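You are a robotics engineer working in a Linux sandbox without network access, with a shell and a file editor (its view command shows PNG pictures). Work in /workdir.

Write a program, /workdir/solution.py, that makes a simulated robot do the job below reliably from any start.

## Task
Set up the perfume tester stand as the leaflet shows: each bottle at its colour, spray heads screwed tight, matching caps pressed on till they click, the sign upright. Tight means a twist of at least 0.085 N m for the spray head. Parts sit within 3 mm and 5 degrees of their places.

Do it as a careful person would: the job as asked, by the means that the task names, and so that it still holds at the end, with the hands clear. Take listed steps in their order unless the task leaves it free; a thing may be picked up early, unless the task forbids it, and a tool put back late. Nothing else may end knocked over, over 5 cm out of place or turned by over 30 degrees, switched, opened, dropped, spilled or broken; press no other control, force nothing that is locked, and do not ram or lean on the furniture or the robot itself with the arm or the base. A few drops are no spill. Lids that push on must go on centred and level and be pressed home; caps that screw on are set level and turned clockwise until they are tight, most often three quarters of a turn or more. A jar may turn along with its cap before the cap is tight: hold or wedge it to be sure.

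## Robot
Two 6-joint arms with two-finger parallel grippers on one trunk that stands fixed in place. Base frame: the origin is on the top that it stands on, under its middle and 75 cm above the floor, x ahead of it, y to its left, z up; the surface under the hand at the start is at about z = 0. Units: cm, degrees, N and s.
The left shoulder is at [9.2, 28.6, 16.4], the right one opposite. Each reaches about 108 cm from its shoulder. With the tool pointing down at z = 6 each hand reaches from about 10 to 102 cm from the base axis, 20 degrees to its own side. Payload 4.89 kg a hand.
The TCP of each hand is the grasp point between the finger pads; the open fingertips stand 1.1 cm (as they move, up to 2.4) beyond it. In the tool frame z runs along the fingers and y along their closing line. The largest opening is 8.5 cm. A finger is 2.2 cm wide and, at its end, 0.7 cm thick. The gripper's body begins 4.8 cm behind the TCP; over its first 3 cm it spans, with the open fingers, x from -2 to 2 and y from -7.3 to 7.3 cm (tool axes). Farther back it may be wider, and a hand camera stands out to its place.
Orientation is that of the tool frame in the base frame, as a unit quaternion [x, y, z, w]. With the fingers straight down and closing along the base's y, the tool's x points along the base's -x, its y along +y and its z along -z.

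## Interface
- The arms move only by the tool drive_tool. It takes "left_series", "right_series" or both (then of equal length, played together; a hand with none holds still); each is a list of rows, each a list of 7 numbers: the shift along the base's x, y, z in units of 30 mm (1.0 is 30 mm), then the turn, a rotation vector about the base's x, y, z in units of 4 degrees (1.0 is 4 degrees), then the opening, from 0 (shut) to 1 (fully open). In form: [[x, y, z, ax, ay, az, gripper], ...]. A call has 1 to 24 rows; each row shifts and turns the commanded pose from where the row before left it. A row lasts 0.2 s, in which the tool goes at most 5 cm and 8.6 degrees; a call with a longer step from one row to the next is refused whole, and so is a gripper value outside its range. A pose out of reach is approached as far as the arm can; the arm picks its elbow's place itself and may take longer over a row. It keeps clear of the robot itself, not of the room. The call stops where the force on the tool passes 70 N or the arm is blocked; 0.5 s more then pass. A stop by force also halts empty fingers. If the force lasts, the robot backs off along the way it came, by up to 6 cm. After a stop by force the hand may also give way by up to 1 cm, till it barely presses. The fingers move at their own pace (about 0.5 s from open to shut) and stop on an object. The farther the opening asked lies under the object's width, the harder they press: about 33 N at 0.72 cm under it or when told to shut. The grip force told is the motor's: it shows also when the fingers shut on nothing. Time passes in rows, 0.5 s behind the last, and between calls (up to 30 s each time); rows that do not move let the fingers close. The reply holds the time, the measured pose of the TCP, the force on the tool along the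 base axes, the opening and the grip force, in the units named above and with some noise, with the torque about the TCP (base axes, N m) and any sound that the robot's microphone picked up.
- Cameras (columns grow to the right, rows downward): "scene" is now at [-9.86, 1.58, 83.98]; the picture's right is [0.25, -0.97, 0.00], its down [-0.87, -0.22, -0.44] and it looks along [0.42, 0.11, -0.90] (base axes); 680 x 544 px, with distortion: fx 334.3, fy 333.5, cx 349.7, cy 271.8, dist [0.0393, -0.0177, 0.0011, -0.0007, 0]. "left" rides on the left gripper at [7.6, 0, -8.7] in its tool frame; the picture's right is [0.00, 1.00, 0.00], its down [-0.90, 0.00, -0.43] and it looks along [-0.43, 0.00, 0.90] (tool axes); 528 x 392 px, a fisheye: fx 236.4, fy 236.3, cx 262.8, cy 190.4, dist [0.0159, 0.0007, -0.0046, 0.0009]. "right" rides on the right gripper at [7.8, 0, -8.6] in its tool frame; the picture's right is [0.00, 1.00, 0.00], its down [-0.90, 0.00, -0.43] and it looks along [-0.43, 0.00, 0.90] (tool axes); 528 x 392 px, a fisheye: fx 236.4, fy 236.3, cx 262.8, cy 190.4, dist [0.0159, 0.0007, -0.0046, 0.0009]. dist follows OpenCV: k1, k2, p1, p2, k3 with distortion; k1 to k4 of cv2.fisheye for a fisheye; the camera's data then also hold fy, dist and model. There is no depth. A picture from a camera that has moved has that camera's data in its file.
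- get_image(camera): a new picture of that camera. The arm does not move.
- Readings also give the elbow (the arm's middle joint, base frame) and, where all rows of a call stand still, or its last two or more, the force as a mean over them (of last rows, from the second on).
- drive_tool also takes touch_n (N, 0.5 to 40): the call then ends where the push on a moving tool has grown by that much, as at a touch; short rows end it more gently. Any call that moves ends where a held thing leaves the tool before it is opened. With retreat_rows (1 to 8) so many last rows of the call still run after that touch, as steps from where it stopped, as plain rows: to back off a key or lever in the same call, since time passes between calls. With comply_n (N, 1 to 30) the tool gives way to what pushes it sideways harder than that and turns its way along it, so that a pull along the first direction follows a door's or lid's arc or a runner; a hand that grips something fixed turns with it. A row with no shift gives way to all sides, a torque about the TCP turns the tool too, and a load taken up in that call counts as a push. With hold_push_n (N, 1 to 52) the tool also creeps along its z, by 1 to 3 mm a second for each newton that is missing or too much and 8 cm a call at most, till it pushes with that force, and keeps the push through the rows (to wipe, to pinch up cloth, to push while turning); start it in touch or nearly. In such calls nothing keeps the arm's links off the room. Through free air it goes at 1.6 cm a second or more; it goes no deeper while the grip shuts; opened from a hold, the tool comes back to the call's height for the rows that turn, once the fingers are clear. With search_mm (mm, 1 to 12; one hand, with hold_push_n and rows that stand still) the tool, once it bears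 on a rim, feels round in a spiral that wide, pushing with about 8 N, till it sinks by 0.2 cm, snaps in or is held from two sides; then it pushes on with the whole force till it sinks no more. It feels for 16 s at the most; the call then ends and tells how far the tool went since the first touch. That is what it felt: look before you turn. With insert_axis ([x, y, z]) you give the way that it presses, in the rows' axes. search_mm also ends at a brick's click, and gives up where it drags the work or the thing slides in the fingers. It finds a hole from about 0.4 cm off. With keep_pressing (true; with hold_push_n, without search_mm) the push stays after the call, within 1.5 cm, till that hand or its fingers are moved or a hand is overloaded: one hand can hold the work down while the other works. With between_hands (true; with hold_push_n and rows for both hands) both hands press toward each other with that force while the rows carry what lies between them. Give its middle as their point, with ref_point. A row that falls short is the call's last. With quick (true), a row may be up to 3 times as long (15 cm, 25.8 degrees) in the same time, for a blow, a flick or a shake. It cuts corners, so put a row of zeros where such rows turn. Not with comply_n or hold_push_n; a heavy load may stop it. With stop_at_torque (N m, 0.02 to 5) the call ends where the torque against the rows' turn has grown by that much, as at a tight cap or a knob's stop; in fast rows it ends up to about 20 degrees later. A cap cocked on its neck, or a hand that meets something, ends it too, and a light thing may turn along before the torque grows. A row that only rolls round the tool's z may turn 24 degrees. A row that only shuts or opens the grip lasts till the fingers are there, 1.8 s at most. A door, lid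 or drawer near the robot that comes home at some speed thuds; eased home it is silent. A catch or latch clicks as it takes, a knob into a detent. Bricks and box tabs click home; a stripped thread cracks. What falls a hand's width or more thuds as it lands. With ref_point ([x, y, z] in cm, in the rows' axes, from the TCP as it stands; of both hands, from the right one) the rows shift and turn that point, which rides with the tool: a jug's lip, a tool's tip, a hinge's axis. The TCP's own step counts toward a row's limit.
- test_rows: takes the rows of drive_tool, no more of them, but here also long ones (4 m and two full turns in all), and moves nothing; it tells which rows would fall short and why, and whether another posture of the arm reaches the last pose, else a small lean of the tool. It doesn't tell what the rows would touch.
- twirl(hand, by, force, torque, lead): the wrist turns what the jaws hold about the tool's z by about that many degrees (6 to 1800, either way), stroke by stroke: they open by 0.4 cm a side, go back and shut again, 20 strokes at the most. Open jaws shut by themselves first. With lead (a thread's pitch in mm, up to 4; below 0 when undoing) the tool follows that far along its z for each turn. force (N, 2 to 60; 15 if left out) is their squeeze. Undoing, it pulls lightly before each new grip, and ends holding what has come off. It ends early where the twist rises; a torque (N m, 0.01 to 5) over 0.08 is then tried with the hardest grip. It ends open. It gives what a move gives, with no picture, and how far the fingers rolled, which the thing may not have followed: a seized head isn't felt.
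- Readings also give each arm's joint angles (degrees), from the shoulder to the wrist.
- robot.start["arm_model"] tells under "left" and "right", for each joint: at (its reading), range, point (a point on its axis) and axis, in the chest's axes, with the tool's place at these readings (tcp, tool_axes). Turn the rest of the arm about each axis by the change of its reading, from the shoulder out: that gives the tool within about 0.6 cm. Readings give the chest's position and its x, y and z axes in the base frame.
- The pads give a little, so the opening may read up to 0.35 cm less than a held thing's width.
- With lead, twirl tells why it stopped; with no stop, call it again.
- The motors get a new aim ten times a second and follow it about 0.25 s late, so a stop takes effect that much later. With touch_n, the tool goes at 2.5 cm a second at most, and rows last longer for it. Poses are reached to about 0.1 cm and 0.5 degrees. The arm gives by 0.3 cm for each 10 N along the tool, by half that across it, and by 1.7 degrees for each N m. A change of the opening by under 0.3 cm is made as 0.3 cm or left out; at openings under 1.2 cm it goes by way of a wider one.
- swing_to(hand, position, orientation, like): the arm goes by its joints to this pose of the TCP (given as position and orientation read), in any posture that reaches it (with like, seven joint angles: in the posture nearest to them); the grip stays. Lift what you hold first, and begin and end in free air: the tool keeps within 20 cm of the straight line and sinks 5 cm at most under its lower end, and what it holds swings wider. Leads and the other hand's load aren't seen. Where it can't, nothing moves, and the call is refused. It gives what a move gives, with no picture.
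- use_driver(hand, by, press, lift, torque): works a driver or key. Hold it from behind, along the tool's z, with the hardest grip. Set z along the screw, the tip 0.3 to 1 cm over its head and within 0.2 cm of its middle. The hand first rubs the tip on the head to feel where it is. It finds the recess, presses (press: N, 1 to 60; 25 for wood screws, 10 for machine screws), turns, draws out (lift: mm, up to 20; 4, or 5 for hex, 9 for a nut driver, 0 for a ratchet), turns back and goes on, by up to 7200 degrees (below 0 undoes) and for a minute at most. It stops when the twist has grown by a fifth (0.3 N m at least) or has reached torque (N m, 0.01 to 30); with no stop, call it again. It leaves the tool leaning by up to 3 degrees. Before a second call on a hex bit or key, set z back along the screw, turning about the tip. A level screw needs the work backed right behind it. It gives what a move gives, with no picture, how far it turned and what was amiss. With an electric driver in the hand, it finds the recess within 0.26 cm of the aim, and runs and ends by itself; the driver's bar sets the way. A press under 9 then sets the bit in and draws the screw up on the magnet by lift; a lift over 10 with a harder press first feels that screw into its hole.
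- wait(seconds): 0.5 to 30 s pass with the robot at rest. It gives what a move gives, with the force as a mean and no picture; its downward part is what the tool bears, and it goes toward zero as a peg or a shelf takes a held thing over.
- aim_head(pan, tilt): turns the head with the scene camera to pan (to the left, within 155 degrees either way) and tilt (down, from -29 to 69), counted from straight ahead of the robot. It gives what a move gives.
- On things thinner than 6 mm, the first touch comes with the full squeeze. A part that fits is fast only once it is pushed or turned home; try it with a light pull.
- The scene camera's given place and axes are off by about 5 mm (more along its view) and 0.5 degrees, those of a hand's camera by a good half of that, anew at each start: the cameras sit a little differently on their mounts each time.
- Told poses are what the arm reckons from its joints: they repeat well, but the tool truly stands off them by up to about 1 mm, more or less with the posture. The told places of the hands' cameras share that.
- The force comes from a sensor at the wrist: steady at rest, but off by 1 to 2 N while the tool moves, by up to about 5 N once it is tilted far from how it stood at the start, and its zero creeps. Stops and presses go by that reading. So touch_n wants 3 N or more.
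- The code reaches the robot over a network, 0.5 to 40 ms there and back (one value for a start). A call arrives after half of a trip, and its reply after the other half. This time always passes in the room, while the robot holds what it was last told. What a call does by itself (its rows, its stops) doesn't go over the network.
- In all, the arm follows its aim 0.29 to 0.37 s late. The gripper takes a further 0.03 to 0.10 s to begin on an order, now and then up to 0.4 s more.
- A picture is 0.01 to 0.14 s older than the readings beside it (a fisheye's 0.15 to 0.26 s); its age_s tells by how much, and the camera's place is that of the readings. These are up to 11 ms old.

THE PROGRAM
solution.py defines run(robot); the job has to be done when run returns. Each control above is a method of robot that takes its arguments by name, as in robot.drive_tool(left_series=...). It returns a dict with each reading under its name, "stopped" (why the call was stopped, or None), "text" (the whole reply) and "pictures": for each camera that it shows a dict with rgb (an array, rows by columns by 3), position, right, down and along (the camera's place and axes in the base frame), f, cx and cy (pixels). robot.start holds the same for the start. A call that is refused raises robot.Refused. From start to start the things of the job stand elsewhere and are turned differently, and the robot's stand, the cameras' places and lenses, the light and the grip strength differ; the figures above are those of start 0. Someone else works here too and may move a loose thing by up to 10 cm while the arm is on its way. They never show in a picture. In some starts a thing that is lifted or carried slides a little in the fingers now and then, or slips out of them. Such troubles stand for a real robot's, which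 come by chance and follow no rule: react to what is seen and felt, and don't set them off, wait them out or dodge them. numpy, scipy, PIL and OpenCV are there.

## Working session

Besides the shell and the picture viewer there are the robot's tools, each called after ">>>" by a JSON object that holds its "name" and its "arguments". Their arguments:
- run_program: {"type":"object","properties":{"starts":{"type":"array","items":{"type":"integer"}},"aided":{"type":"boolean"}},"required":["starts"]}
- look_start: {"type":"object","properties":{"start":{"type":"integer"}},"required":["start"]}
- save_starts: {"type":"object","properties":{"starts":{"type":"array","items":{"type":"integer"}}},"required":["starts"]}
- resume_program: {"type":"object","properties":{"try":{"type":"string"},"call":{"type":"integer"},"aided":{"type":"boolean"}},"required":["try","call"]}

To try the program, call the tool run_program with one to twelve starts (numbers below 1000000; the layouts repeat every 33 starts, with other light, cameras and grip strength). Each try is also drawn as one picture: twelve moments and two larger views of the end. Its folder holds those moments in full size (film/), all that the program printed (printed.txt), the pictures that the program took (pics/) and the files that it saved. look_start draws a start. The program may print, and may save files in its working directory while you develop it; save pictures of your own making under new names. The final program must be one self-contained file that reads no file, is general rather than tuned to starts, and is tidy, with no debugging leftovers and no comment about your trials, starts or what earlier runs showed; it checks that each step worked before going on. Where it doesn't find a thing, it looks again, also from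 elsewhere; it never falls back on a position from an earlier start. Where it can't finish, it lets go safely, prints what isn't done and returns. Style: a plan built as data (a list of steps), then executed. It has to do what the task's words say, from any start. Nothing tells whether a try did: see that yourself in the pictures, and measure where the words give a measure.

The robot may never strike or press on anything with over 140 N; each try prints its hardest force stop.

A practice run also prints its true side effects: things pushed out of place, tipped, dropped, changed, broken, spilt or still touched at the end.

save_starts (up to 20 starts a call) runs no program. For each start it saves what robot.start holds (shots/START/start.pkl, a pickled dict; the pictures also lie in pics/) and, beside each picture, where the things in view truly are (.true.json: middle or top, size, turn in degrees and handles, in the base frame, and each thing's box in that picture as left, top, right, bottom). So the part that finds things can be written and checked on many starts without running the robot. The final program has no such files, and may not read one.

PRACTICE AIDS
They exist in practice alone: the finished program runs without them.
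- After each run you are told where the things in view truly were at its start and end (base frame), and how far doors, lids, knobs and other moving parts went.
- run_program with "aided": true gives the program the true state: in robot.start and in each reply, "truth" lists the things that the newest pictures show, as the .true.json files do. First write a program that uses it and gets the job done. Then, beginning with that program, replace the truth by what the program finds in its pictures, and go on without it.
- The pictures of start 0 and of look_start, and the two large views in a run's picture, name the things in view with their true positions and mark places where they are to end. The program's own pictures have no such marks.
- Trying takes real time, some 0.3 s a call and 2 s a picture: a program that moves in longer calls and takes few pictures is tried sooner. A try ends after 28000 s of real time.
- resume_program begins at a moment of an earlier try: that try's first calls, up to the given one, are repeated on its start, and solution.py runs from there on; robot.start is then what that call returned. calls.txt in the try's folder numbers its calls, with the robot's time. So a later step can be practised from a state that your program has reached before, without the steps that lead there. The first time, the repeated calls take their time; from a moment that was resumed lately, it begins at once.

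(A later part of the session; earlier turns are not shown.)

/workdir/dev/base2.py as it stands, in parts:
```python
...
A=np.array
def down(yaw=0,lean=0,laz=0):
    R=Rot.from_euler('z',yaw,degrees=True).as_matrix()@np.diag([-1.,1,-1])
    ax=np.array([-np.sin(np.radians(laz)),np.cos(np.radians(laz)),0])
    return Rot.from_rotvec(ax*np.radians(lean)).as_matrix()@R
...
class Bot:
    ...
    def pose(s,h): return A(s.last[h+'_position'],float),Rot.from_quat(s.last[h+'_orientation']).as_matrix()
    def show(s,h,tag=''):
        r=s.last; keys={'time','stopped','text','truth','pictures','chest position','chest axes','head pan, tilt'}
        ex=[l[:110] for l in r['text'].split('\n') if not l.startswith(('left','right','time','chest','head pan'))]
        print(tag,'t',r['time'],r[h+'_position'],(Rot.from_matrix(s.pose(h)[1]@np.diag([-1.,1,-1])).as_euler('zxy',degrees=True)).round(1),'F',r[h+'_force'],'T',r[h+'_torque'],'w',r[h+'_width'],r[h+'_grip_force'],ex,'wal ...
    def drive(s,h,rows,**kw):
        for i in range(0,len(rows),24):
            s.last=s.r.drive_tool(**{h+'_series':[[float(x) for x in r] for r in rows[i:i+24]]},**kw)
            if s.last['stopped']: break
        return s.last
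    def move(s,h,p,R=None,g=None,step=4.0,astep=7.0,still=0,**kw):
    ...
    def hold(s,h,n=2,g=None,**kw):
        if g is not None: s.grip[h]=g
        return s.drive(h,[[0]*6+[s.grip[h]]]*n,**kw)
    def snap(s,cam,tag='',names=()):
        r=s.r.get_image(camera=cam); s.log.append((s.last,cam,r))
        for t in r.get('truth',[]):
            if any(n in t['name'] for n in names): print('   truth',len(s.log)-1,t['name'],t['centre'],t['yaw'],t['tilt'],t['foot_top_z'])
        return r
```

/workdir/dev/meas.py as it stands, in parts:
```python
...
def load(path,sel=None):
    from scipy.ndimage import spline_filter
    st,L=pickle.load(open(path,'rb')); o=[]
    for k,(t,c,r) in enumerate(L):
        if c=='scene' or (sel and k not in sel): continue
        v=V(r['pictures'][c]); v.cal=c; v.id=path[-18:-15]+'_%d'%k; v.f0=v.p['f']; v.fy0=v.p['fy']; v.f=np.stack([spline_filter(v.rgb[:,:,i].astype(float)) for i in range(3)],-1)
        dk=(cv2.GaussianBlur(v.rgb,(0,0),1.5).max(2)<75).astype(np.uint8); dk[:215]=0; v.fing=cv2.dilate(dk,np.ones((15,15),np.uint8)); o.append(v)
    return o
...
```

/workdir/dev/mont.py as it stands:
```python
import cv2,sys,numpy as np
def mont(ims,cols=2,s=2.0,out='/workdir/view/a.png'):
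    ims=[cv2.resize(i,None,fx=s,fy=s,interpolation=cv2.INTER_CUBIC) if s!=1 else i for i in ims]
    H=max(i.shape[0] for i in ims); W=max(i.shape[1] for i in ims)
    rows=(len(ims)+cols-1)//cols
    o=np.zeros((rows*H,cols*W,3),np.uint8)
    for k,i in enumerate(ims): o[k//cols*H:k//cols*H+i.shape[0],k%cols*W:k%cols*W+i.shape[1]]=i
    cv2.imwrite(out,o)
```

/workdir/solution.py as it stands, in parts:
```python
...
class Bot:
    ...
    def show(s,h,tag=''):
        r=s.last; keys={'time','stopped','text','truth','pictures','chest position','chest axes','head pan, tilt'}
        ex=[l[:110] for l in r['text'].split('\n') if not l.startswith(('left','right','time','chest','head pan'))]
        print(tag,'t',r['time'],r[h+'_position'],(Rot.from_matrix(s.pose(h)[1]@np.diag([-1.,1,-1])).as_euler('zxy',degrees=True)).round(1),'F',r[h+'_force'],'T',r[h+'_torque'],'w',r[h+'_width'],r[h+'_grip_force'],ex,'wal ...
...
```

```bash
cd /workdir; cut -c1-260 runs/006_start0/printed.txt | head -50; head -5 runs/006_start0/calls.txt
```

```text
start t 153.8 [24.28, -16.45, 17.97] [-89.    0.   -0.2] F [0.7, -0.2, -0.4] T [0.03, 0.09, 0.0] w 4.26 0.0 ['taken'] wall 0 ['taken', 'arm_model']
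grip t 157.8 [24.4, -16.5, 10.31] [-89.5  -0.1   0.2] F [0.9, -0.4, 0.5] T [0.08, 0.13, 0.01] w 2.36 32.9 [] wall 5 []
turn t 159.4 [24.39, -16.5, 10.31] [-90.3  -0.1   0.2] F [0.6, -0.1, 0.4] T [0.06, 0.12, 0.04] w 2.36 32.7 [] wall 8 []
turn t 161.1 [24.38, -16.5, 10.31] [-91.1  -0.2   0.3] F [0.5, -0.6, 0.4] T [0.0, 0.15, 0.17] w 2.36 33.3 [] wall 11 []
   truth 0 tester stand [27.5, -17.6, 1.8] -179.0 0 [0.0, 3.6]
pre t 168.0 [22.68, 21.07, 8.51] [-89.8   0.4   0.1] F [1.0, -0.6, 0.4] T [0.09, 0.14, 0.01] w 4.64 0.0 [] wall 18 []
down t 169.9 [22.76, 21.01, 6.18] [-90.4  -0.2  -0.3] F [0.2, -0.8, 1.4] T [0.07, 0.05, 0.01] w 4.64 0.1 ['stopped in row 1 (left hand): the force on the tool changed by as much as was asked; the commanded pose now li'] wall 23 ['stopped in row 1 (left hand)']
shut t 171.2 [22.66, 21.02, 6.2] [-90.4  -0.1  -0.2] F [1.1, -0.6, 0.3] T [0.07, 0.14, 0.0] w 0.0 26.4 [] wall 25 []
lift t 172.8 [22.68, 21.12, 18.01] [-89.8   0.2   0.1] F [1.0, -0.7, -0.3] T [0.09, 0.14, -0.01] w 0.0 25.8 [] wall 27 []
   truth 2 green tester cap [24.6, 14.3, 2.7] 125.0 0 [0.8, 4.6]
over t 176.8 [24.33, -16.5, 15.04] [-89.    0.2   0.1] F [0.9, -0.6, 0.5] T [0.09, 0.13, 0.03] w 0.0 26.9 [] wall 32 []
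touch t 179.4 [24.43, -16.49, 12.82] [-89.4  -0.1   0.1] F [0.8, -0.4, 2.1] T [0.11, 0.14, 0.01] w 0.0 23.2 ['stopped in row 10 (left hand): the force on the tool changed by as much as was asked; the commanded pose now l'] wall 36 ['stopped in row 10 (left han
   truth 4 green tester cap [24.6, 14.3, 2.7] 125.0 0 [0.8, 4.6]
push8 t 181.1 [24.44, -16.51, 12.81] [-89.4  -0.2  -0. ] F [0.3, 0.6, 8.0] T [0.13, 0.14, 0.02] w 0.0 23.2 [] wall 40 []
   truth 5 green tester cap [24.6, 14.3, 2.7] 125.0 0 [0.8, 4.6]
push15 t 182.8 [24.46, -16.54, 12.81] [-89.4  -0.2  -0. ] F [-0.2, 1.9, 14.5] T [0.16, 0.18, 0.01] w 0.0 23.0 [] wall 44 []
   truth 6 green tester cap [24.6, 14.3, 2.7] 125.0 0 [0.8, 4.6]
push25 t 184.4 [24.47, -16.54, 12.8] [-89.4  -0.3  -0. ] F [-1.4, 2.1, 23.3] T [0.23, 0.2, 0.04] w 0.0 22.9 [] wall 48 []
   truth 7 green tester cap [24.6, 14.3, 2.7] 125.0 0 [0.8, 4.6]
push35 t 186.1 [24.49, -16.56, 12.78] [-89.4  -0.4  -0.1] F [-2.4, 4.9, 34.3] T [0.24, 0.24, 0.07] w 0.0 23.5 [] wall 52 []
   truth 8 green tester cap [24.6, 14.3, 2.7] 125.0 0 [0.8, 4.6]
push45 t 187.8 [24.49, -16.59, 12.77] [-89.2  -0.3  -0.2] F [-2.0, 8.1, 43.3] T [0.34, 0.22, 0.16] w 0.0 22.7 [] wall 56 []
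   truth 9 green tester cap [24.6, 14.3, 2.7] 125.0 0 [0.8, 4.6]
pull t 188.8 [24.47, -16.56, 12.82] [-89.2  -0.2  -0.2] F [0.3, 0.3, 2.1] T [0.1, 0.15, 0.02] w 0.0 26.7 ['stopped in row 2 (left hand): the force on the tool changed by as much as was asked; the commanded pose now li'] wall 58 ['stopped in row 2 (left hand)']
rest t 190.1 [24.46, -16.47, 12.82] [-89.2  -0.3  -0.2] F [1.0, -1.1, 0.3] T [0.17, 0.14, 0.01] w 0.0 26.5 [] wall 60 []
   truth 10 green tester cap [24.6, 14.3, 2.7] 125.0 0 [0.8, 4.6]
down t 200.2 [38.31, 11.77, 4.66] [-6.7 -0.  -0.3] F [1.0, -1.0, 0.4] T [0.13, 0.14, 0.02] w 4.22 0.0 [] wall 72 []
shut t 201.3 [38.31, 11.77, 4.66] [-6.7 -0.  -0.3] F [0.6, -0.8, 0.5] T [0.1, 0.09, 0.02] w 3.0 33.0 [] wall 75 []
   truth 12 spray head [32.5, 44.0, 1.2] -168.0 89 [-0.1, 2.4]
   truth 12 spray head [34.8, 27.6, 5.0] -90.0 0 [1.2, 8.8]
   truth 12 spray head [24.3, -16.5, 6.6] 91.0 0 [2.8, 10.4]
   truth 12 spray head [38.5, 14.0, 2.0] -7.0 89 [0.7, 3.2]
lift t 203.0 [38.34, 11.75, 15.99] [-6.4 -0.1  0. ] F [0.3, -0.4, -0.6] T [0.06, 0.06, 0.0] w 3.0 32.5 [] wall 80 []
   truth 13 spray head [32.5, 44.0, 1.2] -168.0 89 [-0.1, 2.4]
   truth 13 spray head [34.8, 27.6, 5.0] -90.0 0 [1.2, 8.8]
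   truth 13 spray head [24.3, -16.5, 6.6] 91.0 0 [2.8, 10.4]
   truth 13 spray head [38.5, 14.0, 13.3] -6.0 89 [12.0, 14.5]
lay t 207.4 [32.01, -0.1, 3.86] [-0.1  0.1 -0.1] F [1.3, -0.4, 0.7] T [0.04, 0.16, 0.02] w 3.0 33.0 ['stopped in row 4 (left hand): the force on the tool changed by as much as was asked; the commanded pose now li'] wall 89 ['stopped in row 4 (left hand)']
   truth 14 spray head [32.5, 44.0, 1.2] -168.0 89 [-0.1, 2.4]
   truth 14 spray head [34.8, 27.6, 5.0] -90.0 0 [1.2, 8.8]
   truth 14 spray head [24.3, -16.5, 6.6] 91.0 0 [2.8, 10.4]
   truth 14 spray head [31.9, 2.2, 1.2] 0.0 89 [-0.1, 2.4]
   truth 15 spray head [32.5, 44.0, 1.2] -168.0 89 [-0.1, 2.4]
   truth 15 spray head [34.8, 27.6, 5.0] -90.0 0 [1.2, 8.8]
   truth 15 spray head [24.3, -16.5, 6.6] 91.0 0 [2.8, 10.4]
   truth 15 spray head [31.9, 2.2, 1.2] 0.0 89 [-0.1, 2.4]
pre t 215.3 [31.98, -3.88, 5.57] [-90.4  44.9  -0.3] F [-0.3, -0.7, 0.2] T [-0.05, 0.04, -0.06] w 3.65 0.0 [] wall 97 []
down t 217.6 [31.92, -0.98, 2.64] [-89.7  44.9   0.1] F [-0.4, -1.1, 0.4] T [-0.02, 0.02, -0.07] w 3.65 0.2 [] wall 99 []
shut t 218.7 [31.92, -0.98, 2.64] [-89.7  44.9   0.1] F [-0.3, -1.1, 0.7] T [-0.04, 0.01, -0.06] w 2.43 33.0 [] wall 100 []
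   truth 17 spray head [32.5, 44.0, 1.2] -168.0 89 [-0.1, 2.4]
1 2.6 s drive_tool
2 4.3 s drive_tool
3 7.0 s drive_tool
4 8.0 s drive_tool
5 9.1 s drive_tool
```

```bash
cd /workdir; cp solution.py dev/exp6.py; cp dev/base2.py solution.py; cat >> solution.py <<'E'
def run(robot):
  try: go(robot)
  finally: pickle.dump((robot.start,b.log),open('log.pkl','wb'))
def go(robot):
    global b
    b=Bot(robot); h='left'; S=lambda t:b.show(h,t); S('start'); b.grip[h]=0.5
    yaw=-179.4
    pk=A([24.32,-16.48,0]); R=down(yaw+90)
    tg=A([22.9,26.6,0])
    for k in range(3):
        b.move(h,tg+[0,0,18],down(-90),0.55); b.move(h,tg+[0,0,10.5],down(-90),still=2); S('pre'); r=b.snap(h,names=['cap'])
        t=[t for t in r['truth'] if t['name']=='pink tester cap'][0]; n=A(t['centre'])*[1,1,0]
        if np.linalg.norm(n-tg)<0.5: break
        tg=n
    b.move(h,n+[0.05,-0.05,5.2],down(-90),touch_n=5); S('down'); b.hold(h,1,0.0); S('shut')
    b.move(h,n+[0,0,18],down(-90),still=2); S('lift'); b.snap(h,names=['pink tester cap'])
    b.move(h,pk+[0,0,18],R); b.move(h,pk+[0,0,15.5],R,still=2); S('over'); b.snap(h)
    b.move(h,pk+[0.2,0,11],R,step=0.3,touch_n=4); S('touch'); b.snap(h,names=['pink tester cap'])
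    for f in (6,12,20,30,45):
        b.hold(h,5,hold_push_n=f); S('push%d'%f); b.snap(h,names=['pink tester cap'])
        print(b.last['text'][-300:].replace('\n',' | '))
    b.move(h,b.pose(h)[0]+[0,0,0.5],step=0.1,touch_n=3); S('pull'); b.hold(h,3); S('rest')
    b.hold(h,1,0.6); b.move(h,pk+[0,0,20],R,still=2); b.snap(h,names=['pink tester cap'])
    b.move(h,[30,20,30],down(0))
    for pan,t in ((-90,45),(-130,50),(-50,35),(70,40),(0,30)):
        robot.aim_head(pan=pan,tilt=t); b.snap('scene')
E
```

```text
(no output)
```

>>> {"name": "resume_program", "arguments": {"try": "runs/005_start0", "call": 53, "aided": true}}

```text
start 0: the program ran to its end; ended at 198 s after 38 calls; force stops 0; side effects: none; picture: runs/007_start0/film.png
truly, at the start (base frame, cm): tester stand middle [27.5, -17.6, 1.8], turned -179.0 degrees; pink rose tester middle [28.0, 20.4, 4.6], turned -90.0 degrees; yellow lemon tester middle [28.0, 34.8, 4.6], turned -90.0 degrees; blue ocean tester middle [28.0, 13.2, 4.6], turned -90.0 degrees; green mint tester middle [28.0, 27.6, 4.6], turned -90.0 degrees; scent sign middle [40.5, 31.0, 8.3], turned -90.0 degrees; spray head middle [32.5, 44.0, 1.2], turned -168.0 degrees; pink tester cap middle [22.9, 26.6, 2.7], turned 102.0 degrees; spray head middle [34.8, 27.6, 5.0], turned -90.0 degrees; yellow tester cap middle [20.0, 10.7, 2.7], turned 35.0 degrees; spray head middle [34.8, 20.4, 5.0], turned -90.0 degrees; blue tester cap middle [21.3, 34.8, 2.7], turned -90.0 degrees; spray head middle [38.5, 14.1, 2.0], turned -6.0 degrees; green tester cap middle [22.6, 21.1, 2.7], turned 126.0 degrees; perfume bottle trigger middle [66.2, -13.8, 2.9], turned to -0.0 degrees (shut 0.0, open 16.0); perfume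 spray bottle middle [62.9, -20.7, 2.9], turned 173.0 degrees
truly, at the end (base frame, cm): tester stand middle [27.5, -17.6, 1.8], turned -179.0 degrees; pink rose tester middle [28.0, 20.4, 4.6], turned -90.0 degrees; yellow lemon tester middle [28.0, 34.8, 4.6], turned -90.0 degrees; blue ocean tester middle [24.3, -16.5, 5.0], turned -178.0 degrees; green mint tester middle [28.0, 27.6, 4.6], turned -90.0 degrees; scent sign middle [40.5, 31.0, 8.3], turned -90.0 degrees; spray head middle [32.5, 44.0, 1.2], turned -168.0 degrees; pink tester cap middle [22.9, 26.6, 2.7], turned 102.0 degrees; spray head middle [34.8, 27.6, 5.0], turned -90.0 degrees; yellow tester cap middle [20.0, 10.7, 2.7], turned 35.0 degrees; spray head middle [24.3, -16.5, 6.6], turned 92.0 degrees; spray head middle [38.5, 14.1, 2.0], turned -6.0 degrees; green tester cap middle [22.6, 21.1, 2.7], turned 126.0 degrees; tester parts board middle [30.5, 24.0, 2.9], turned -90.0 degrees; bagged beige trousers middle [35.2, -47.3, 2.9], turned -103.0 degrees; open laundry bag middle [36.5, -47.7, 2.1]
truly, parts that move: perfume bottle trigger turns from 0 (shut) to 16 (open) degrees: -0 at the start, -0 to -0 on the way, -0 at the end
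0, 0.0], [0.0, 0.0, 1.0]] | head pan, tilt: [14.4, 64.0]
push12 t 173.4 [24.45, -16.44, 12.8] [-89.4  -0.1   0.1] F [0.1, 1.4, 10.3] T [0.2, 0.21, -0.02] w 0.0 22.5 [] wall 27 []
   truth 5 pink tester cap [22.9, 26.6, 2.7] 102.0 0 [0.8, 4.6]
int angles: [-28.1, -24.6, 0.0, 110.1, 85.5, 90.1, -28.1] | right_elbow: [-9.29, -33.1, 55.01] | left joints allow a turn about the tool's z of: [140.0, -200.0] | chest position: [0.02, -0.01, 16.39] | chest axes: [[1.0, 0.0, 0.0001], [0.0, 1.0, -0.0001], [-0.0001, 0.0001, 1.0]] | head pan, tilt: [14.4, 64.0]
push20 t 175.1 [24.47, -16.47, 12.79] [-89.4  -0.1   0.1] F [-0.9, 4.2, 21.7] T [0.26, 0.27, -0.08] w 0.0 22.6 [] wall 30 []
   truth 6 pink tester cap [22.9, 26.6, 2.7] 102.0 0 [0.8, 4.6]
int angles: [-28.1, -24.6, 0.0, 110.1, 85.5, 90.1, -28.1] | right_elbow: [-9.29, -33.1, 55.01] | left joints allow a turn about the tool's z of: [140.0, -200.0] | chest position: [0.02, -0.01, 16.39] | chest axes: [[1.0, 0.0, 0.0002], [0.0, 1.0, -0.0001], [-0.0002, 0.0001, 1.0]] | head pan, tilt: [14.4, 64.0]
push30 t 176.8 [24.46, -16.48, 12.78] [-89.4  -0.2  -0. ] F [-1.9, 5.7, 30.1] T [0.35, 0.24, -0.12] w 0.0 21.9 [] wall 34 []
   truth 7 pink tester cap [22.9, 26.6, 2.7] 102.0 0 [0.8, 4.6]
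int angles: [-28.1, -24.6, 0.0, 110.1, 85.5, 90.1, -28.1] | right_elbow: [-9.29, -33.1, 55.01] | left joints allow a turn about the tool's z of: [140.0, -200.0] | chest position: [0.02, -0.01, 16.39] | chest axes: [[1.0, 0.0, 0.0002], [0.0, 1.0, -0.0002], [-0.0002, 0.0002, 1.0]] | head pan, tilt: [14.4, 64.0]
push45 t 178.5 [24.45, -16.49, 12.77] [-89.5  -0.4  -0.2] F [-1.5, 8.0, 43.1] T [0.4, 0.26, -0.17] w 0.0 22.9 [] wall 37 []
   truth 8 pink tester cap [22.9, 26.6, 2.7] 102.0 0 [0.8, 4.6]
int angles: [-28.1, -24.6, 0.0, 110.1, 85.5, 90.1, -28.1] | right_elbow: [-9.29, -33.1, 55.01] | left joints allow a turn about the tool's z of: [140.0, -200.0] | chest position: [0.02, -0.01, 16.39] | chest axes: [[1.0, 0.0, 0.0004], [0.0, 1.0, -0.0003], [-0.0004, 0.0003, 1.0]] | head pan, tilt: [14.4, 64.0]
pull t 179.5 [24.44, -16.46, 12.82] [-89.6  -0.2  -0.1] F [0.4, 0.2, 1.9] T [0.08, 0.14, 0.02] w 0.0 24.6 ['stopped in row 2 (left hand): the force on the tool changed by as much as was asked; the commanded pose now li'] wall 40 ['stopped in row 2 (left hand)']
rest t 180.8 [24.44, -16.47, 12.81] [-89.1   0.2   0. ] F [0.9, -0.6, 0.0] T [0.08, 0.13, 0.02] w 0.0 24.5 [] wall 42 []
   truth 9 pink tester cap [22.9, 26.6, 2.7] 102.0 0 [0.8, 4.6]
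```

```bash
cd /workdir; cut -c1-260 runs/007_start0/printed.txt | head -16; cat > /tmp/a.py <<'E'
import sys,pickle; sys.path.insert(0,'dev')
from mont import *
st,L=pickle.load(open('runs/007_start0/log.pkl','rb'))
ims=[r['pictures'][c]['rgb'][:,:,::-1] for t,c,r in L if c=='scene']
ims.append(L[0][2]['pictures']['left']['rgb'][:,:,::-1])
mont(ims,3,1.0)
E
python3 /tmp/a.py
```

```text
start t 153.8 [24.28, -16.44, 17.98] [-89.    0.   -0.2] F [0.7, -0.2, -0.4] T [0.03, 0.09, 0.0] w 4.26 0.1 ['taken'] wall 0 ['taken', 'arm_model']
pre t 158.1 [22.9, 26.71, 10.59] [-89.9   0.6   0. ] F [0.7, -0.4, 0.5] T [0.06, 0.1, 0.01] w 4.64 0.1 [] wall 4 []
   truth 0 pink tester cap [22.9, 26.6, 2.7] 102.0 0 [0.8, 4.6]
   truth 0 yellow tester cap [20.0, 10.7, 2.7] 35.0 0 [0.8, 4.6]
   truth 0 blue tester cap [21.3, 34.8, 2.7] -90.0 0 [0.8, 4.6]
   truth 0 green tester cap [22.6, 21.1, 2.7] 126.0 0 [0.8, 4.6]
down t 159.9 [22.97, 26.6, 8.54] [-89.8   0.1  -0.2] F [-0.3, 0.0, 1.9] T [0.0, 0.1, 0.01] w 4.64 0.1 ['stopped in row 2 (left hand): the force on the tool changed by as much as was asked; the commanded pose now li'] wall 7 ['stopped in row 2 (left hand)']
shut t 161.2 [22.95, 26.59, 8.51] [-89.8   0.1  -0.1] F [1.0, 0.4, -0.3] T [-0.06, 0.15, 0.0] w 0.0 24.6 [] wall 9 []
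lift t 162.9 [22.9, 26.62, 18.03] [-89.8   0.1  -0.1] F [0.8, -0.5, -0.1] T [0.08, 0.11, 0.0] w 0.0 25.2 [] wall 11 []
   truth 1 pink tester cap [22.9, 26.6, 2.7] 102.0 0 [0.8, 4.6]
over t 167.1 [24.44, -16.42, 15.52] [-89.7  -0.4  -0.2] F [0.9, -1.1, 0.8] T [0.15, 0.13, 0.01] w 0.0 24.7 [] wall 16 []
touch t 170.1 [24.44, -16.42, 12.81] [-89.2  -0.1   0.2] F [1.3, -1.0, 1.6] T [0.17, 0.21, 0.02] w 0.0 23.1 ['stopped in row 12 (left hand): the force on the tool changed by as much as was asked; the commanded pose now l'] wall 20 ['stopped in row 12 (left han
   truth 3 pink tester cap [22.9, 26.6, 2.7] 102.0 0 [0.8, 4.6]
push6 t 171.8 [24.44, -16.43, 12.81] [-89.2  -0.1   0.1] F [1.0, 0.1, 5.8] T [0.17, 0.23, 0.01] w 0.0 22.8 [] wall 23 []
   truth 4 pink tester cap [22.9, 26.6, 2.7] 102.0 0 [0.8, 4.6]
: 0.2 | right_joint angles: [-28.1, -24.6, 0.0, 110.1, 85.5, 90.1, -28.1] | right_elbow: [-9.29, -33.1, 55.01] | left joints allow a turn about the tool's z of: [140.0, -200.0] | chest position: [0.02, -0.01, 16.39] | chest axes: [[1.0, 0.0, 0.0], [0.0, 1.0, 0
```

View /workdir/view/a.png

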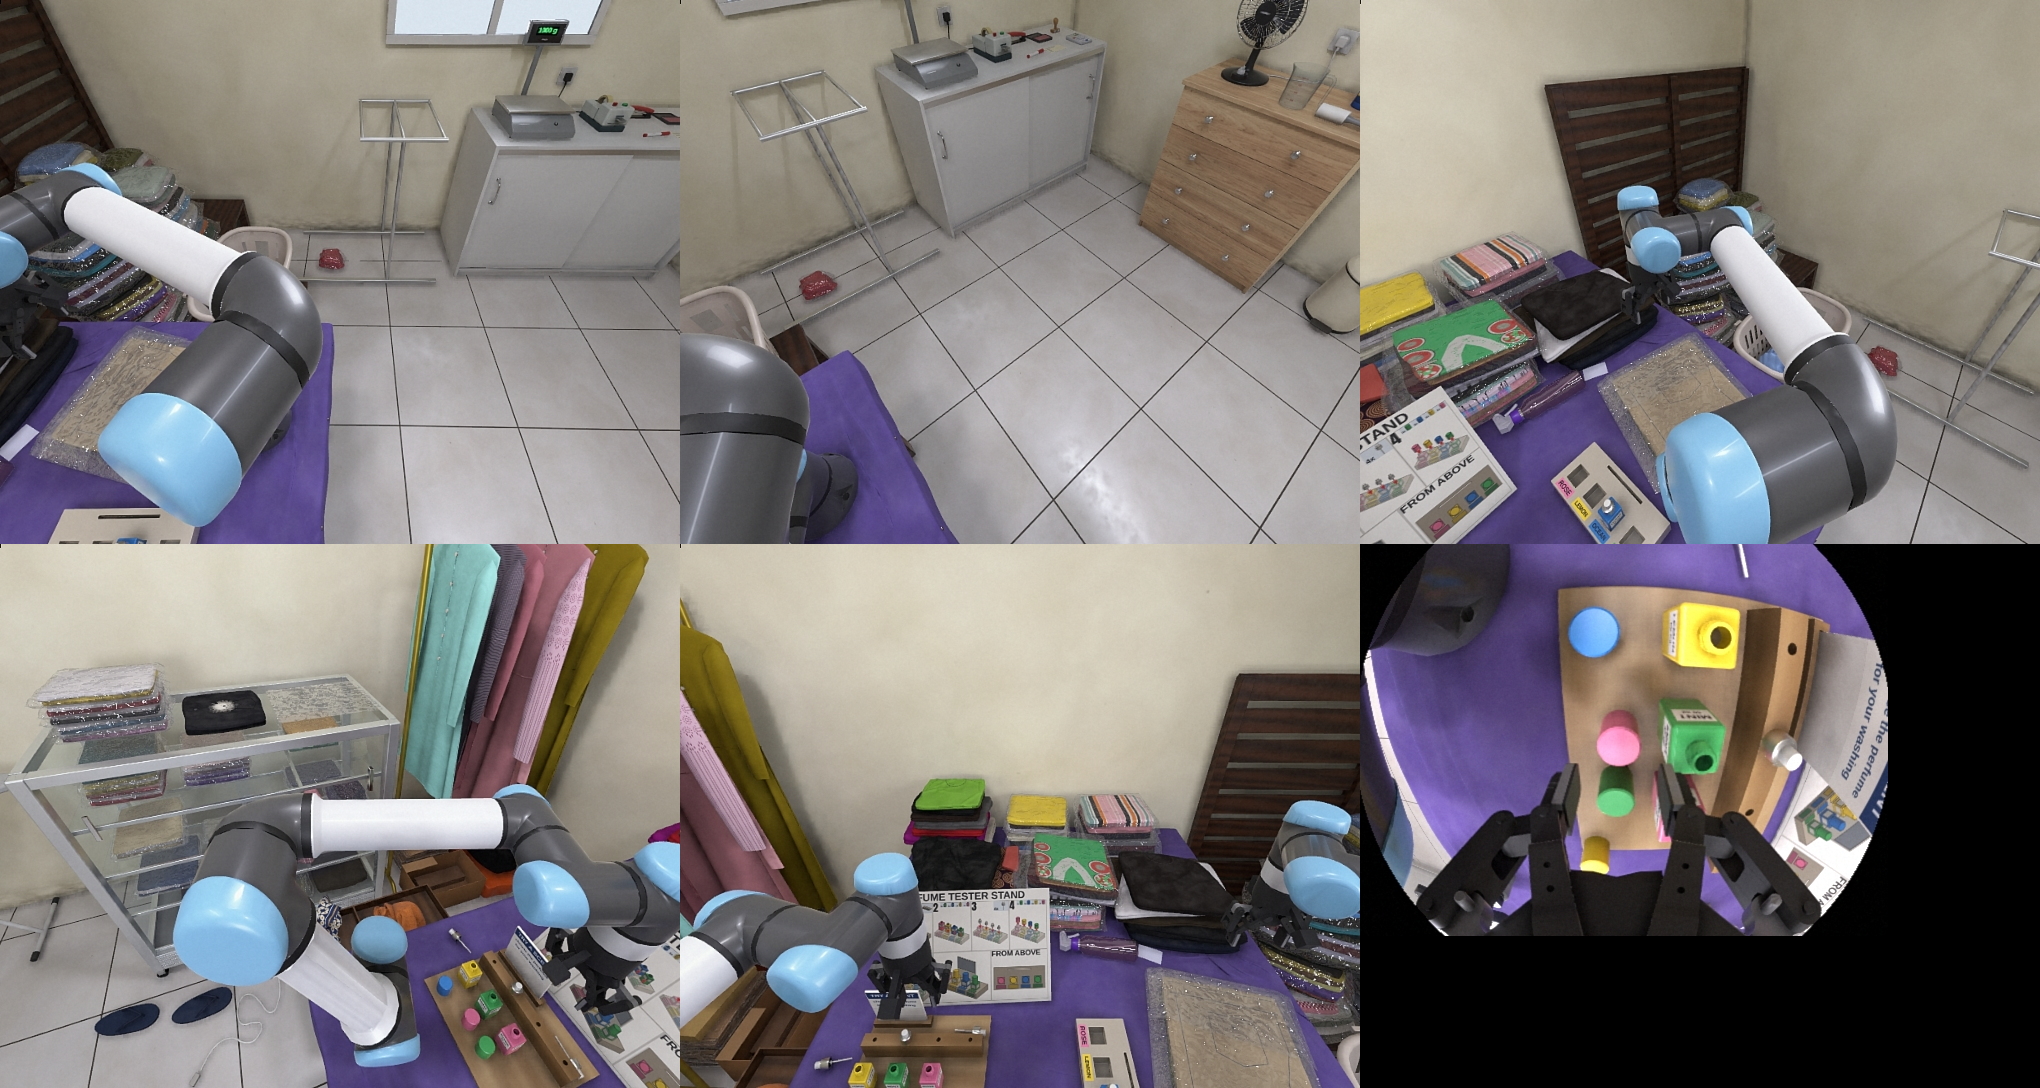

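```bash
cd /workdir; sed -i "s/pink tester cap/yellow tester cap/g; s/tg=A(\[22.9,26.6,0\])/tg=A([20.0,10.7,0])/; /print(b.last\['text'\]\[-300/d; /for pan,t in/d; /robot.aim_head/d" solution.py; sed -i "s/if not l.startswith(('left','right','time','chest','head pan'))/if not l.startswith(('left','right','time','chest','head pan'))/" solution.py; tail -25 solution.py
```

```text
            if any(n in t['name'] for n in names): print('   truth',len(s.log)-1,t['name'],t['centre'],t['yaw'],t['tilt'],t['foot_top_z'])
        return r
def run(robot):
  try: go(robot)
  finally: pickle.dump((robot.start,b.log),open('log.pkl','wb'))
def go(robot):
    global b
    b=Bot(robot); h='left'; S=lambda t:b.show(h,t); S('start'); b.grip[h]=0.5
    yaw=-179.4
    pk=A([24.32,-16.48,0]); R=down(yaw+90)
    tg=A([20.0,10.7,0])
    for k in range(3):
        b.move(h,tg+[0,0,18],down(-90),0.55); b.move(h,tg+[0,0,10.5],down(-90),still=2); S('pre'); r=b.snap(h,names=['cap'])
        t=[t for t in r['truth'] if t['name']=='yellow tester cap'][0]; n=A(t['centre'])*[1,1,0]
        if np.linalg.norm(n-tg)<0.5: break
        tg=n
    b.move(h,n+[0.05,-0.05,5.2],down(-90),touch_n=5); S('down'); b.hold(h,1,0.0); S('shut')
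    b.move(h,n+[0,0,18],down(-90),still=2); S('lift'); b.snap(h,names=['yellow tester cap'])
    b.move(h,pk+[0,0,18],R); b.move(h,pk+[0,0,15.5],R,still=2); S('over'); b.snap(h)
    b.move(h,pk+[0.2,0,11],R,step=0.3,touch_n=4); S('touch'); b.snap(h,names=['yellow tester cap'])
    for f in (6,12,20,30,45):
        b.hold(h,5,hold_push_n=f); S('push%d'%f); b.snap(h,names=['yellow tester cap'])
    b.move(h,b.pose(h)[0]+[0,0,0.5],step=0.1,touch_n=3); S('pull'); b.hold(h,3); S('rest')
    b.hold(h,1,0.6); b.move(h,pk+[0,0,20],R,still=2); b.snap(h,names=['yellow tester cap'])
    b.move(h,[30,20,30],down(0))
```

>>> {"name": "resume_program", "arguments": {"try": "runs/005_start0", "call": 53, "aided": true}}

```text
start 0: the program ran to its end; ended at 188 s after 28 calls; force stops 0; side effects: none; picture: runs/008_start0/film.png
truly, at the start (base frame, cm): tester stand middle [27.5, -17.6, 1.8], turned -179.0 degrees; pink rose tester middle [28.0, 20.4, 4.6], turned -90.0 degrees; yellow lemon tester middle [28.0, 34.8, 4.6], turned -90.0 degrees; blue ocean tester middle [28.0, 13.2, 4.6], turned -90.0 degrees; green mint tester middle [28.0, 27.6, 4.6], turned -90.0 degrees; scent sign middle [40.5, 31.0, 8.3], turned -90.0 degrees; spray head middle [32.5, 44.0, 1.2], turned -168.0 degrees; pink tester cap middle [22.9, 26.6, 2.7], turned 102.0 degrees; spray head middle [34.8, 27.6, 5.0], turned -90.0 degrees; yellow tester cap middle [20.0, 10.7, 2.7], turned 35.0 degrees; spray head middle [34.8, 20.4, 5.0], turned -90.0 degrees; blue tester cap middle [21.3, 34.8, 2.7], turned -90.0 degrees; spray head middle [38.5, 14.1, 2.0], turned -6.0 degrees; green tester cap middle [22.6, 21.1, 2.7], turned 126.0 degrees; perfume bottle trigger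 middle [66.2, -13.8, 2.9], turned to -0.0 degrees (shut 0.0, open 16.0); perfume spray bottle middle [62.9, -20.7, 2.9], turned 173.0 degrees
truly, at the end (base frame, cm): tester stand middle [27.5, -17.6, 1.8], turned -179.0 degrees; pink rose tester middle [28.0, 20.4, 4.6], turned -90.0 degrees; yellow lemon tester middle [28.0, 34.8, 4.6], turned -90.0 degrees; blue ocean tester middle [24.3, -16.5, 5.0], turned -179.0 degrees; green mint tester middle [28.0, 27.6, 4.6], turned -90.0 degrees; scent sign middle [40.5, 31.0, 8.3], turned -90.0 degrees; spray head middle [32.5, 44.0, 1.2], turned -168.0 degrees; pink tester cap middle [22.9, 26.6, 2.7], turned 102.0 degrees; spray head middle [34.8, 27.6, 5.0], turned -90.0 degrees; yellow tester cap middle [24.3, -16.6, 9.3], turned 17.0 degrees; blue tester cap middle [21.3, 34.8, 2.7], turned -90.0 degrees; spray head middle [38.5, 14.1, 2.0], turned -6.0 degrees; green tester cap middle [22.6, 21.1, 2.7], turned 126.0 degrees; tester parts board middle [30.5, 24.0, 2.9], turned -90.0 degrees; bagged beige trousers middle [35.2, -47.3, 2.9], turned -103.0 degrees; open laundry bag middle [36.5, -47.7, 2.1]
truly, parts that move: perfume bottle trigger turns from 0 (shut) to 16 (open) degrees: -0 at the start, -0 to -0 on the way, -0 at the end
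8, 4.6]
   truth 0 yellow tester cap [20.0, 10.7, 2.7] 35.0 0 [0.8, 4.6]
   truth 0 blue tester cap [21.3, 34.8, 2.7] -90.0 0 [0.8, 4.6]
   truth 0 green tester cap [22.6, 21.1, 2.7] 126.0 0 [0.8, 4.6]
down t 160.2 [20.05, 10.62, 5.21] [-89.8   0.1  -0.1] F [1.1, -0.5, 0.6] T [0.08, 0.16, 0.01] w 4.64 0.1 [] wall 6 []
shut t 161.9 [20.05, 10.62, 5.22] [-89.8   0.1  -0.1] F [0.8, -0.1, 0.4] T [0.03, 0.12, 0.02] w 3.23 32.5 [] wall 9 []
lift t 163.8 [20.04, 10.71, 18.02] [-90.3   0.1   0.2] F [0.9, -0.4, -0.7] T [0.06, 0.13, 0.0] w 3.23 32.4 [] wall 12 []
   truth 1 yellow tester cap [20.0, 10.8, 15.5] 34.0 0 [13.6, 17.4]
over t 167.1 [24.4, -16.4, 15.55] [-89.6  -0.1  -0.1] F [0.5, -0.8, 0.2] T [0.11, 0.07, 0.01] w 3.23 32.8 [] wall 17 []
touch t 170.0 [24.48, -16.53, 12.94] [-89.6  -0.2  -0. ] F [0.6, -0.8, 1.1] T [0.12, 0.2, 0.01] w 3.23 32.7 ['stopped in row 12 (left hand): the force on the tool changed by as much as was asked; the commanded pose now l'] wall 22 ['stopped in row 12 (left hand)']
   truth 3 yellow tester cap [24.5, -16.5, 10.4] 35.0 0 [8.5, 12.4]
push6 t 171.7 [24.46, -16.54, 12.91] [-89.7  -0.2   0.2] F [-1.4, -0.2, 5.4] T [0.07, 0.31, -0.01] w 3.23 32.2 [] wall 26 []
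   truth 4 yellow tester cap [24.5, -16.5, 10.4] 35.0 0 [8.5, 12.3]
push12 t 173.4 [24.47, -16.55, 12.89] [-89.7  -0.2   0.4] F [-2.7, 0.9, 11.9] T [0.1, 0.43, -0.01] w 3.23 32.8 [] wall 31 []
   truth 5 yellow tester cap [24.5, -16.5, 10.4] 35.0 1 [8.5, 12.3]
push20 t 175.0 [24.49, -16.59, 12.81] [-89.7  -0.2   0.3] F [-1.0, 2.7, 19.0] T [0.17, 0.47, -0.01] w 3.27 33.1 [] wall 35 []
   truth 6 yellow tester cap [24.5, -16.6, 10.4] 34.0 2 [8.4, 12.3]
push30 t 176.7 [24.49, -16.59, 12.35] [-89.5  -0.4   0.4] F [-1.7, 3.3, 25.3] T [0.16, 0.56, 0.06] w 3.27 32.8 [] wall 39 []
   truth 7 yellow tester cap [24.5, -16.5, 10.3] 33.0 4 [8.3, 12.4]
push45 t 178.5 [24.46, -16.61, 10.89] [-89.7  -0.4   0.6] F [-5.2, 3.6, 31.7] T [0.15, 0.62, 0.02] w 3.23 32.0 [] wall 44 []
   truth 8 yellow tester cap [24.5, -16.4, 10.3] 31.0 9 [8.1, 12.5]
pull t 179.5 [24.44, -16.6, 10.91] [-89.6  -0.    0.3] F [0.6, -0.7, 1.6] T [0.08, 0.13, 0.02] w 3.23 31.5 ['stopped in row 2 (left hand): the force on the tool changed by as much as was asked; the commanded pose now li'] wall 47 ['stopped in row 2 (left hand)']
rest t 180.8 [24.47, -16.48, 10.96] [-89.6   0.    0. ] F [-0.6, -1.5, 1.7] T [0.06, 0.19, 0.02] w 3.23 31.6 [] wall 50 []
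   truth 9 yellow tester cap [24.3, -16.6, 9.3] 17.0 0 [7.4, 11.2]
```

```bash
cd /workdir; cat > /tmp/a.py <<'E'
import sys,pickle; sys.path.insert(0,'dev')
from mont import *
st,L=pickle.load(open('runs/008_start0/log.pkl','rb'))
for t,c,r in L: print([k for k in t if not k.startswith(('left','right'))], 'click' in t['text'], 'sound' in t['text'])
ims=[r['pictures'][c]['rgb'][100:,130:400,::-1] for t,c,r in L]
mont(ims,5,1.5)
E
python3 /tmp/a.py; cat runs/008_start0/calls.txt | tail -12; ls runs/008_start0 runs/008_start0/film
```

```text
['stopped', 'text', 'time', 'chest position', 'chest axes', 'head pan, tilt', 'truth', 'pictures'] False False
['stopped', 'text', 'time', 'chest position', 'chest axes', 'head pan, tilt', 'truth', 'pictures'] False False
['stopped', 'text', 'time', 'chest position', 'chest axes', 'head pan, tilt', 'truth', 'pictures'] False False
['stopped', 'text', 'time', 'chest position', 'chest axes', 'head pan, tilt', 'stopped in row 12 (left hand)', 'truth', 'pictures'] False False
['stopped', 'text', 'time', 'chest position', 'chest axes', 'head pan, tilt', 'truth', 'pictures'] False False
['stopped', 'text', 'time', 'chest position', 'chest axes', 'head pan, tilt', 'truth', 'pictures'] False False
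['stopped', 'text', 'time', 'chest position', 'chest axes', 'head pan, tilt', 'truth', 'pictures'] False False
['stopped', 'text', 'time', 'chest position', 'chest axes', 'head pan, tilt', 'truth', 'pictures'] False False
['stopped', 'text', 'time', 'chest position', 'chest axes', 'head pan, tilt', 'truth', 'pictures'] False False
['stopped', 'text', 'time', 'chest position', 'chest axes', 'head pan, tilt', 'truth', 'pictures'] False False
70 175.0 s drive_tool
71 175.1 s get_image
72 176.7 s drive_tool
73 176.7 s get_image
74 178.5 s drive_tool
75 178.5 s get_image
76 179.5 s drive_tool
77 180.8 s drive_tool
78 181.8 s drive_tool
79 183.6 s drive_tool
80 183.6 s get_image
81 187.7 s drive_tool
runs/008_start0:
calls.txt
film
film.png
log.pkl
pics
printed.txt
solution.py

runs/008_start0/film:
00_154s.png
01_154s.png
02_162s.png
03_162s.png
04_162s.png
05_172s.png
06_172s.png
07_181s.png
08_181s.png
09_181s.png
10_188s.png
11_188s.png
```

View /workdir/view/a.png

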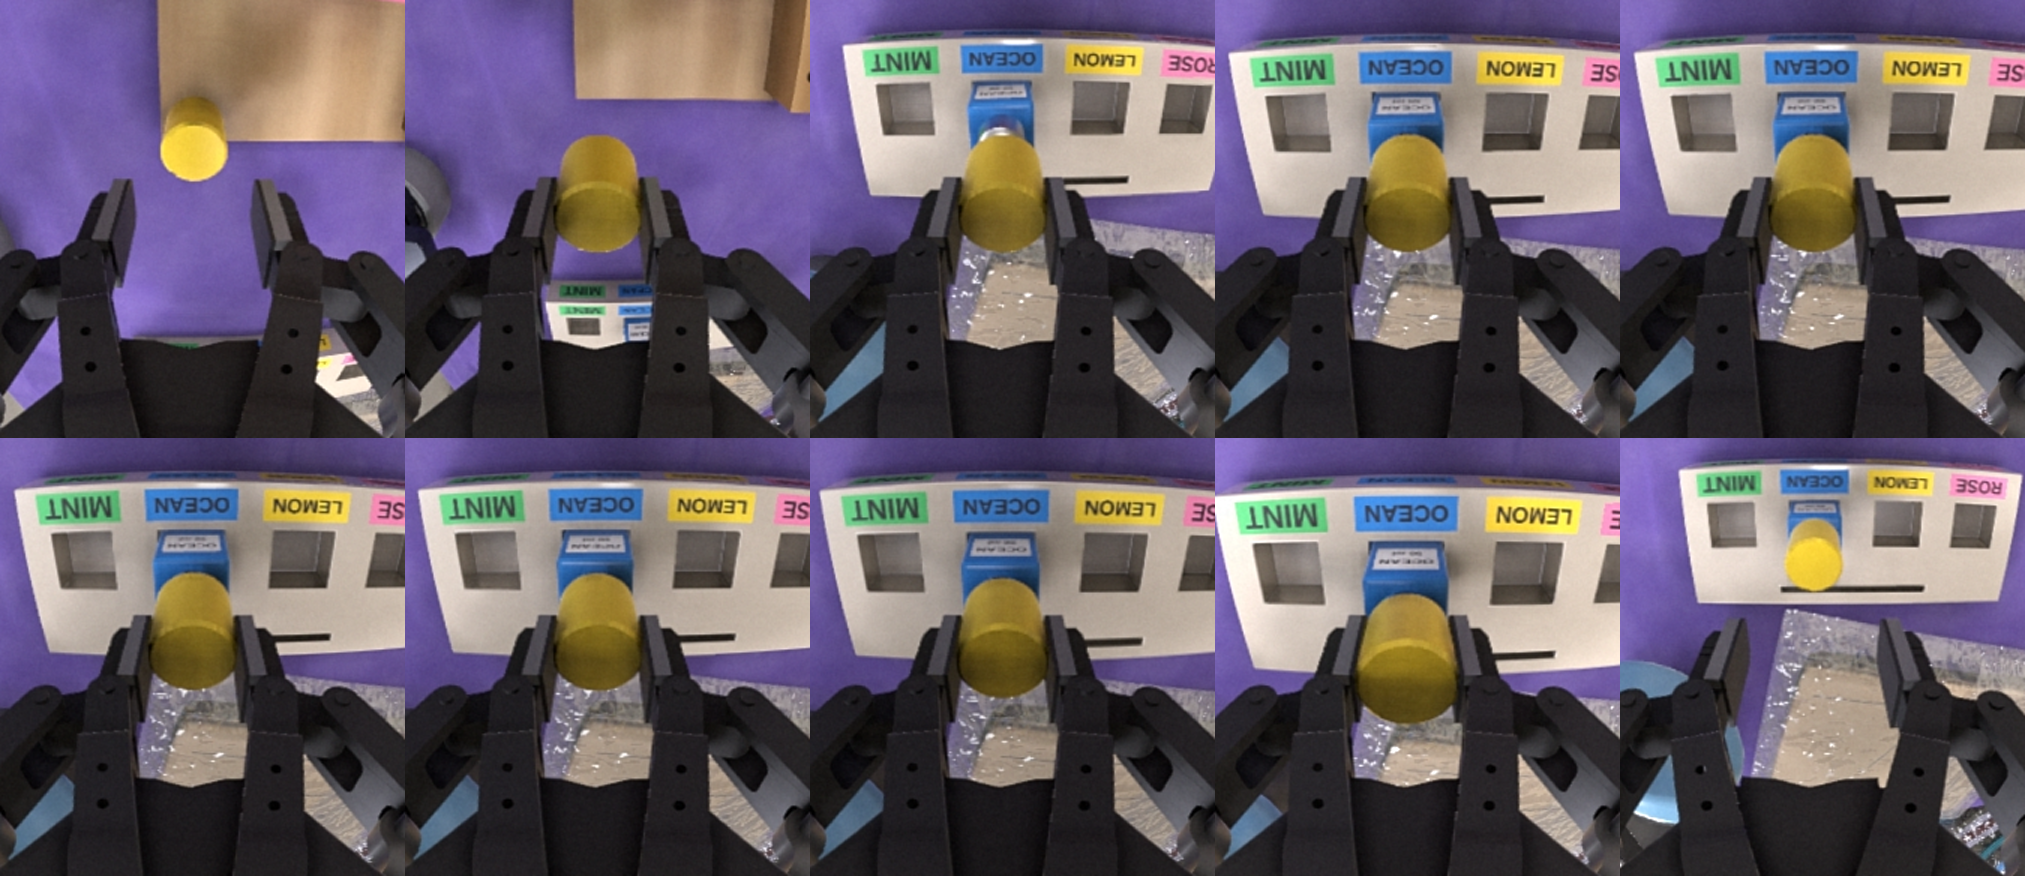

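```bash
cd /workdir; sed -n 53,68p runs/008_start0/calls.txt; cp dev/base2.py solution.py; cat >> solution.py <<'E'
def run(robot):
  try: go(robot)
  finally: pickle.dump((robot.start,b.log),open('log.pkl','wb'))
def go(robot):
    global b
    b=Bot(robot); h='left'; S=lambda t:b.show(h,t); S('start'); b.grip[h]=0.0
    yaw=-179.4; N=['yellow tester cap']
    pk=A([24.32,-16.48,0]); R=down(yaw+90)
    b.move(h,pk+[-0.1,0,14.5],R,still=2)
    b.move(h,pk+[-0.1,0,11],R,step=0.3,touch_n=4); S('touch'); b.snap(h,names=N)
    for f in (6,12,20):
        b.hold(h,5,hold_push_n=f); S('push%d'%f); b.snap(h,names=N)
    b.hold(h,1,0.6); S('open'); b.move(h,pk+[0,0,16],R,still=2); b.snap(h,names=N); b.hold(h,1,0.0)
    b.move(h,pk+[0,0,12],R,step=0.3,touch_n=4); S('touch'); b.snap(h,names=N)
    for f in (10,20,30,45):
        b.hold(h,5,hold_push_n=f); S('push%d'%f); b.snap(h,names=N)
    b.move(h,pk+[0,0,16],R); b.hold(h,1,0.55); b.move(h,pk+[0,0,11.6],R); b.hold(h,1,0.0); S('grip')
    for k in range(4):
        b.drive(h,[[0,0,0.02,0,0,0,0]]*2+[[0]*7]*3); S('pull')
    b.snap(h,names=N+['blue ocean'])
E
```

```text
53 153.8 s get_image
54 155.8 s drive_tool
55 157.3 s drive_tool
56 157.3 s get_image
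57 160.2 s drive_tool
58 161.9 s drive_tool
59 163.8 s drive_tool
60 163.8 s get_image
61 165.8 s drive_tool
62 167.1 s drive_tool
63 167.1 s get_image
64 170.0 s drive_tool
65 170.0 s get_image
66 171.7 s drive_tool
67 171.7 s get_image
68 173.4 s drive_tool
```

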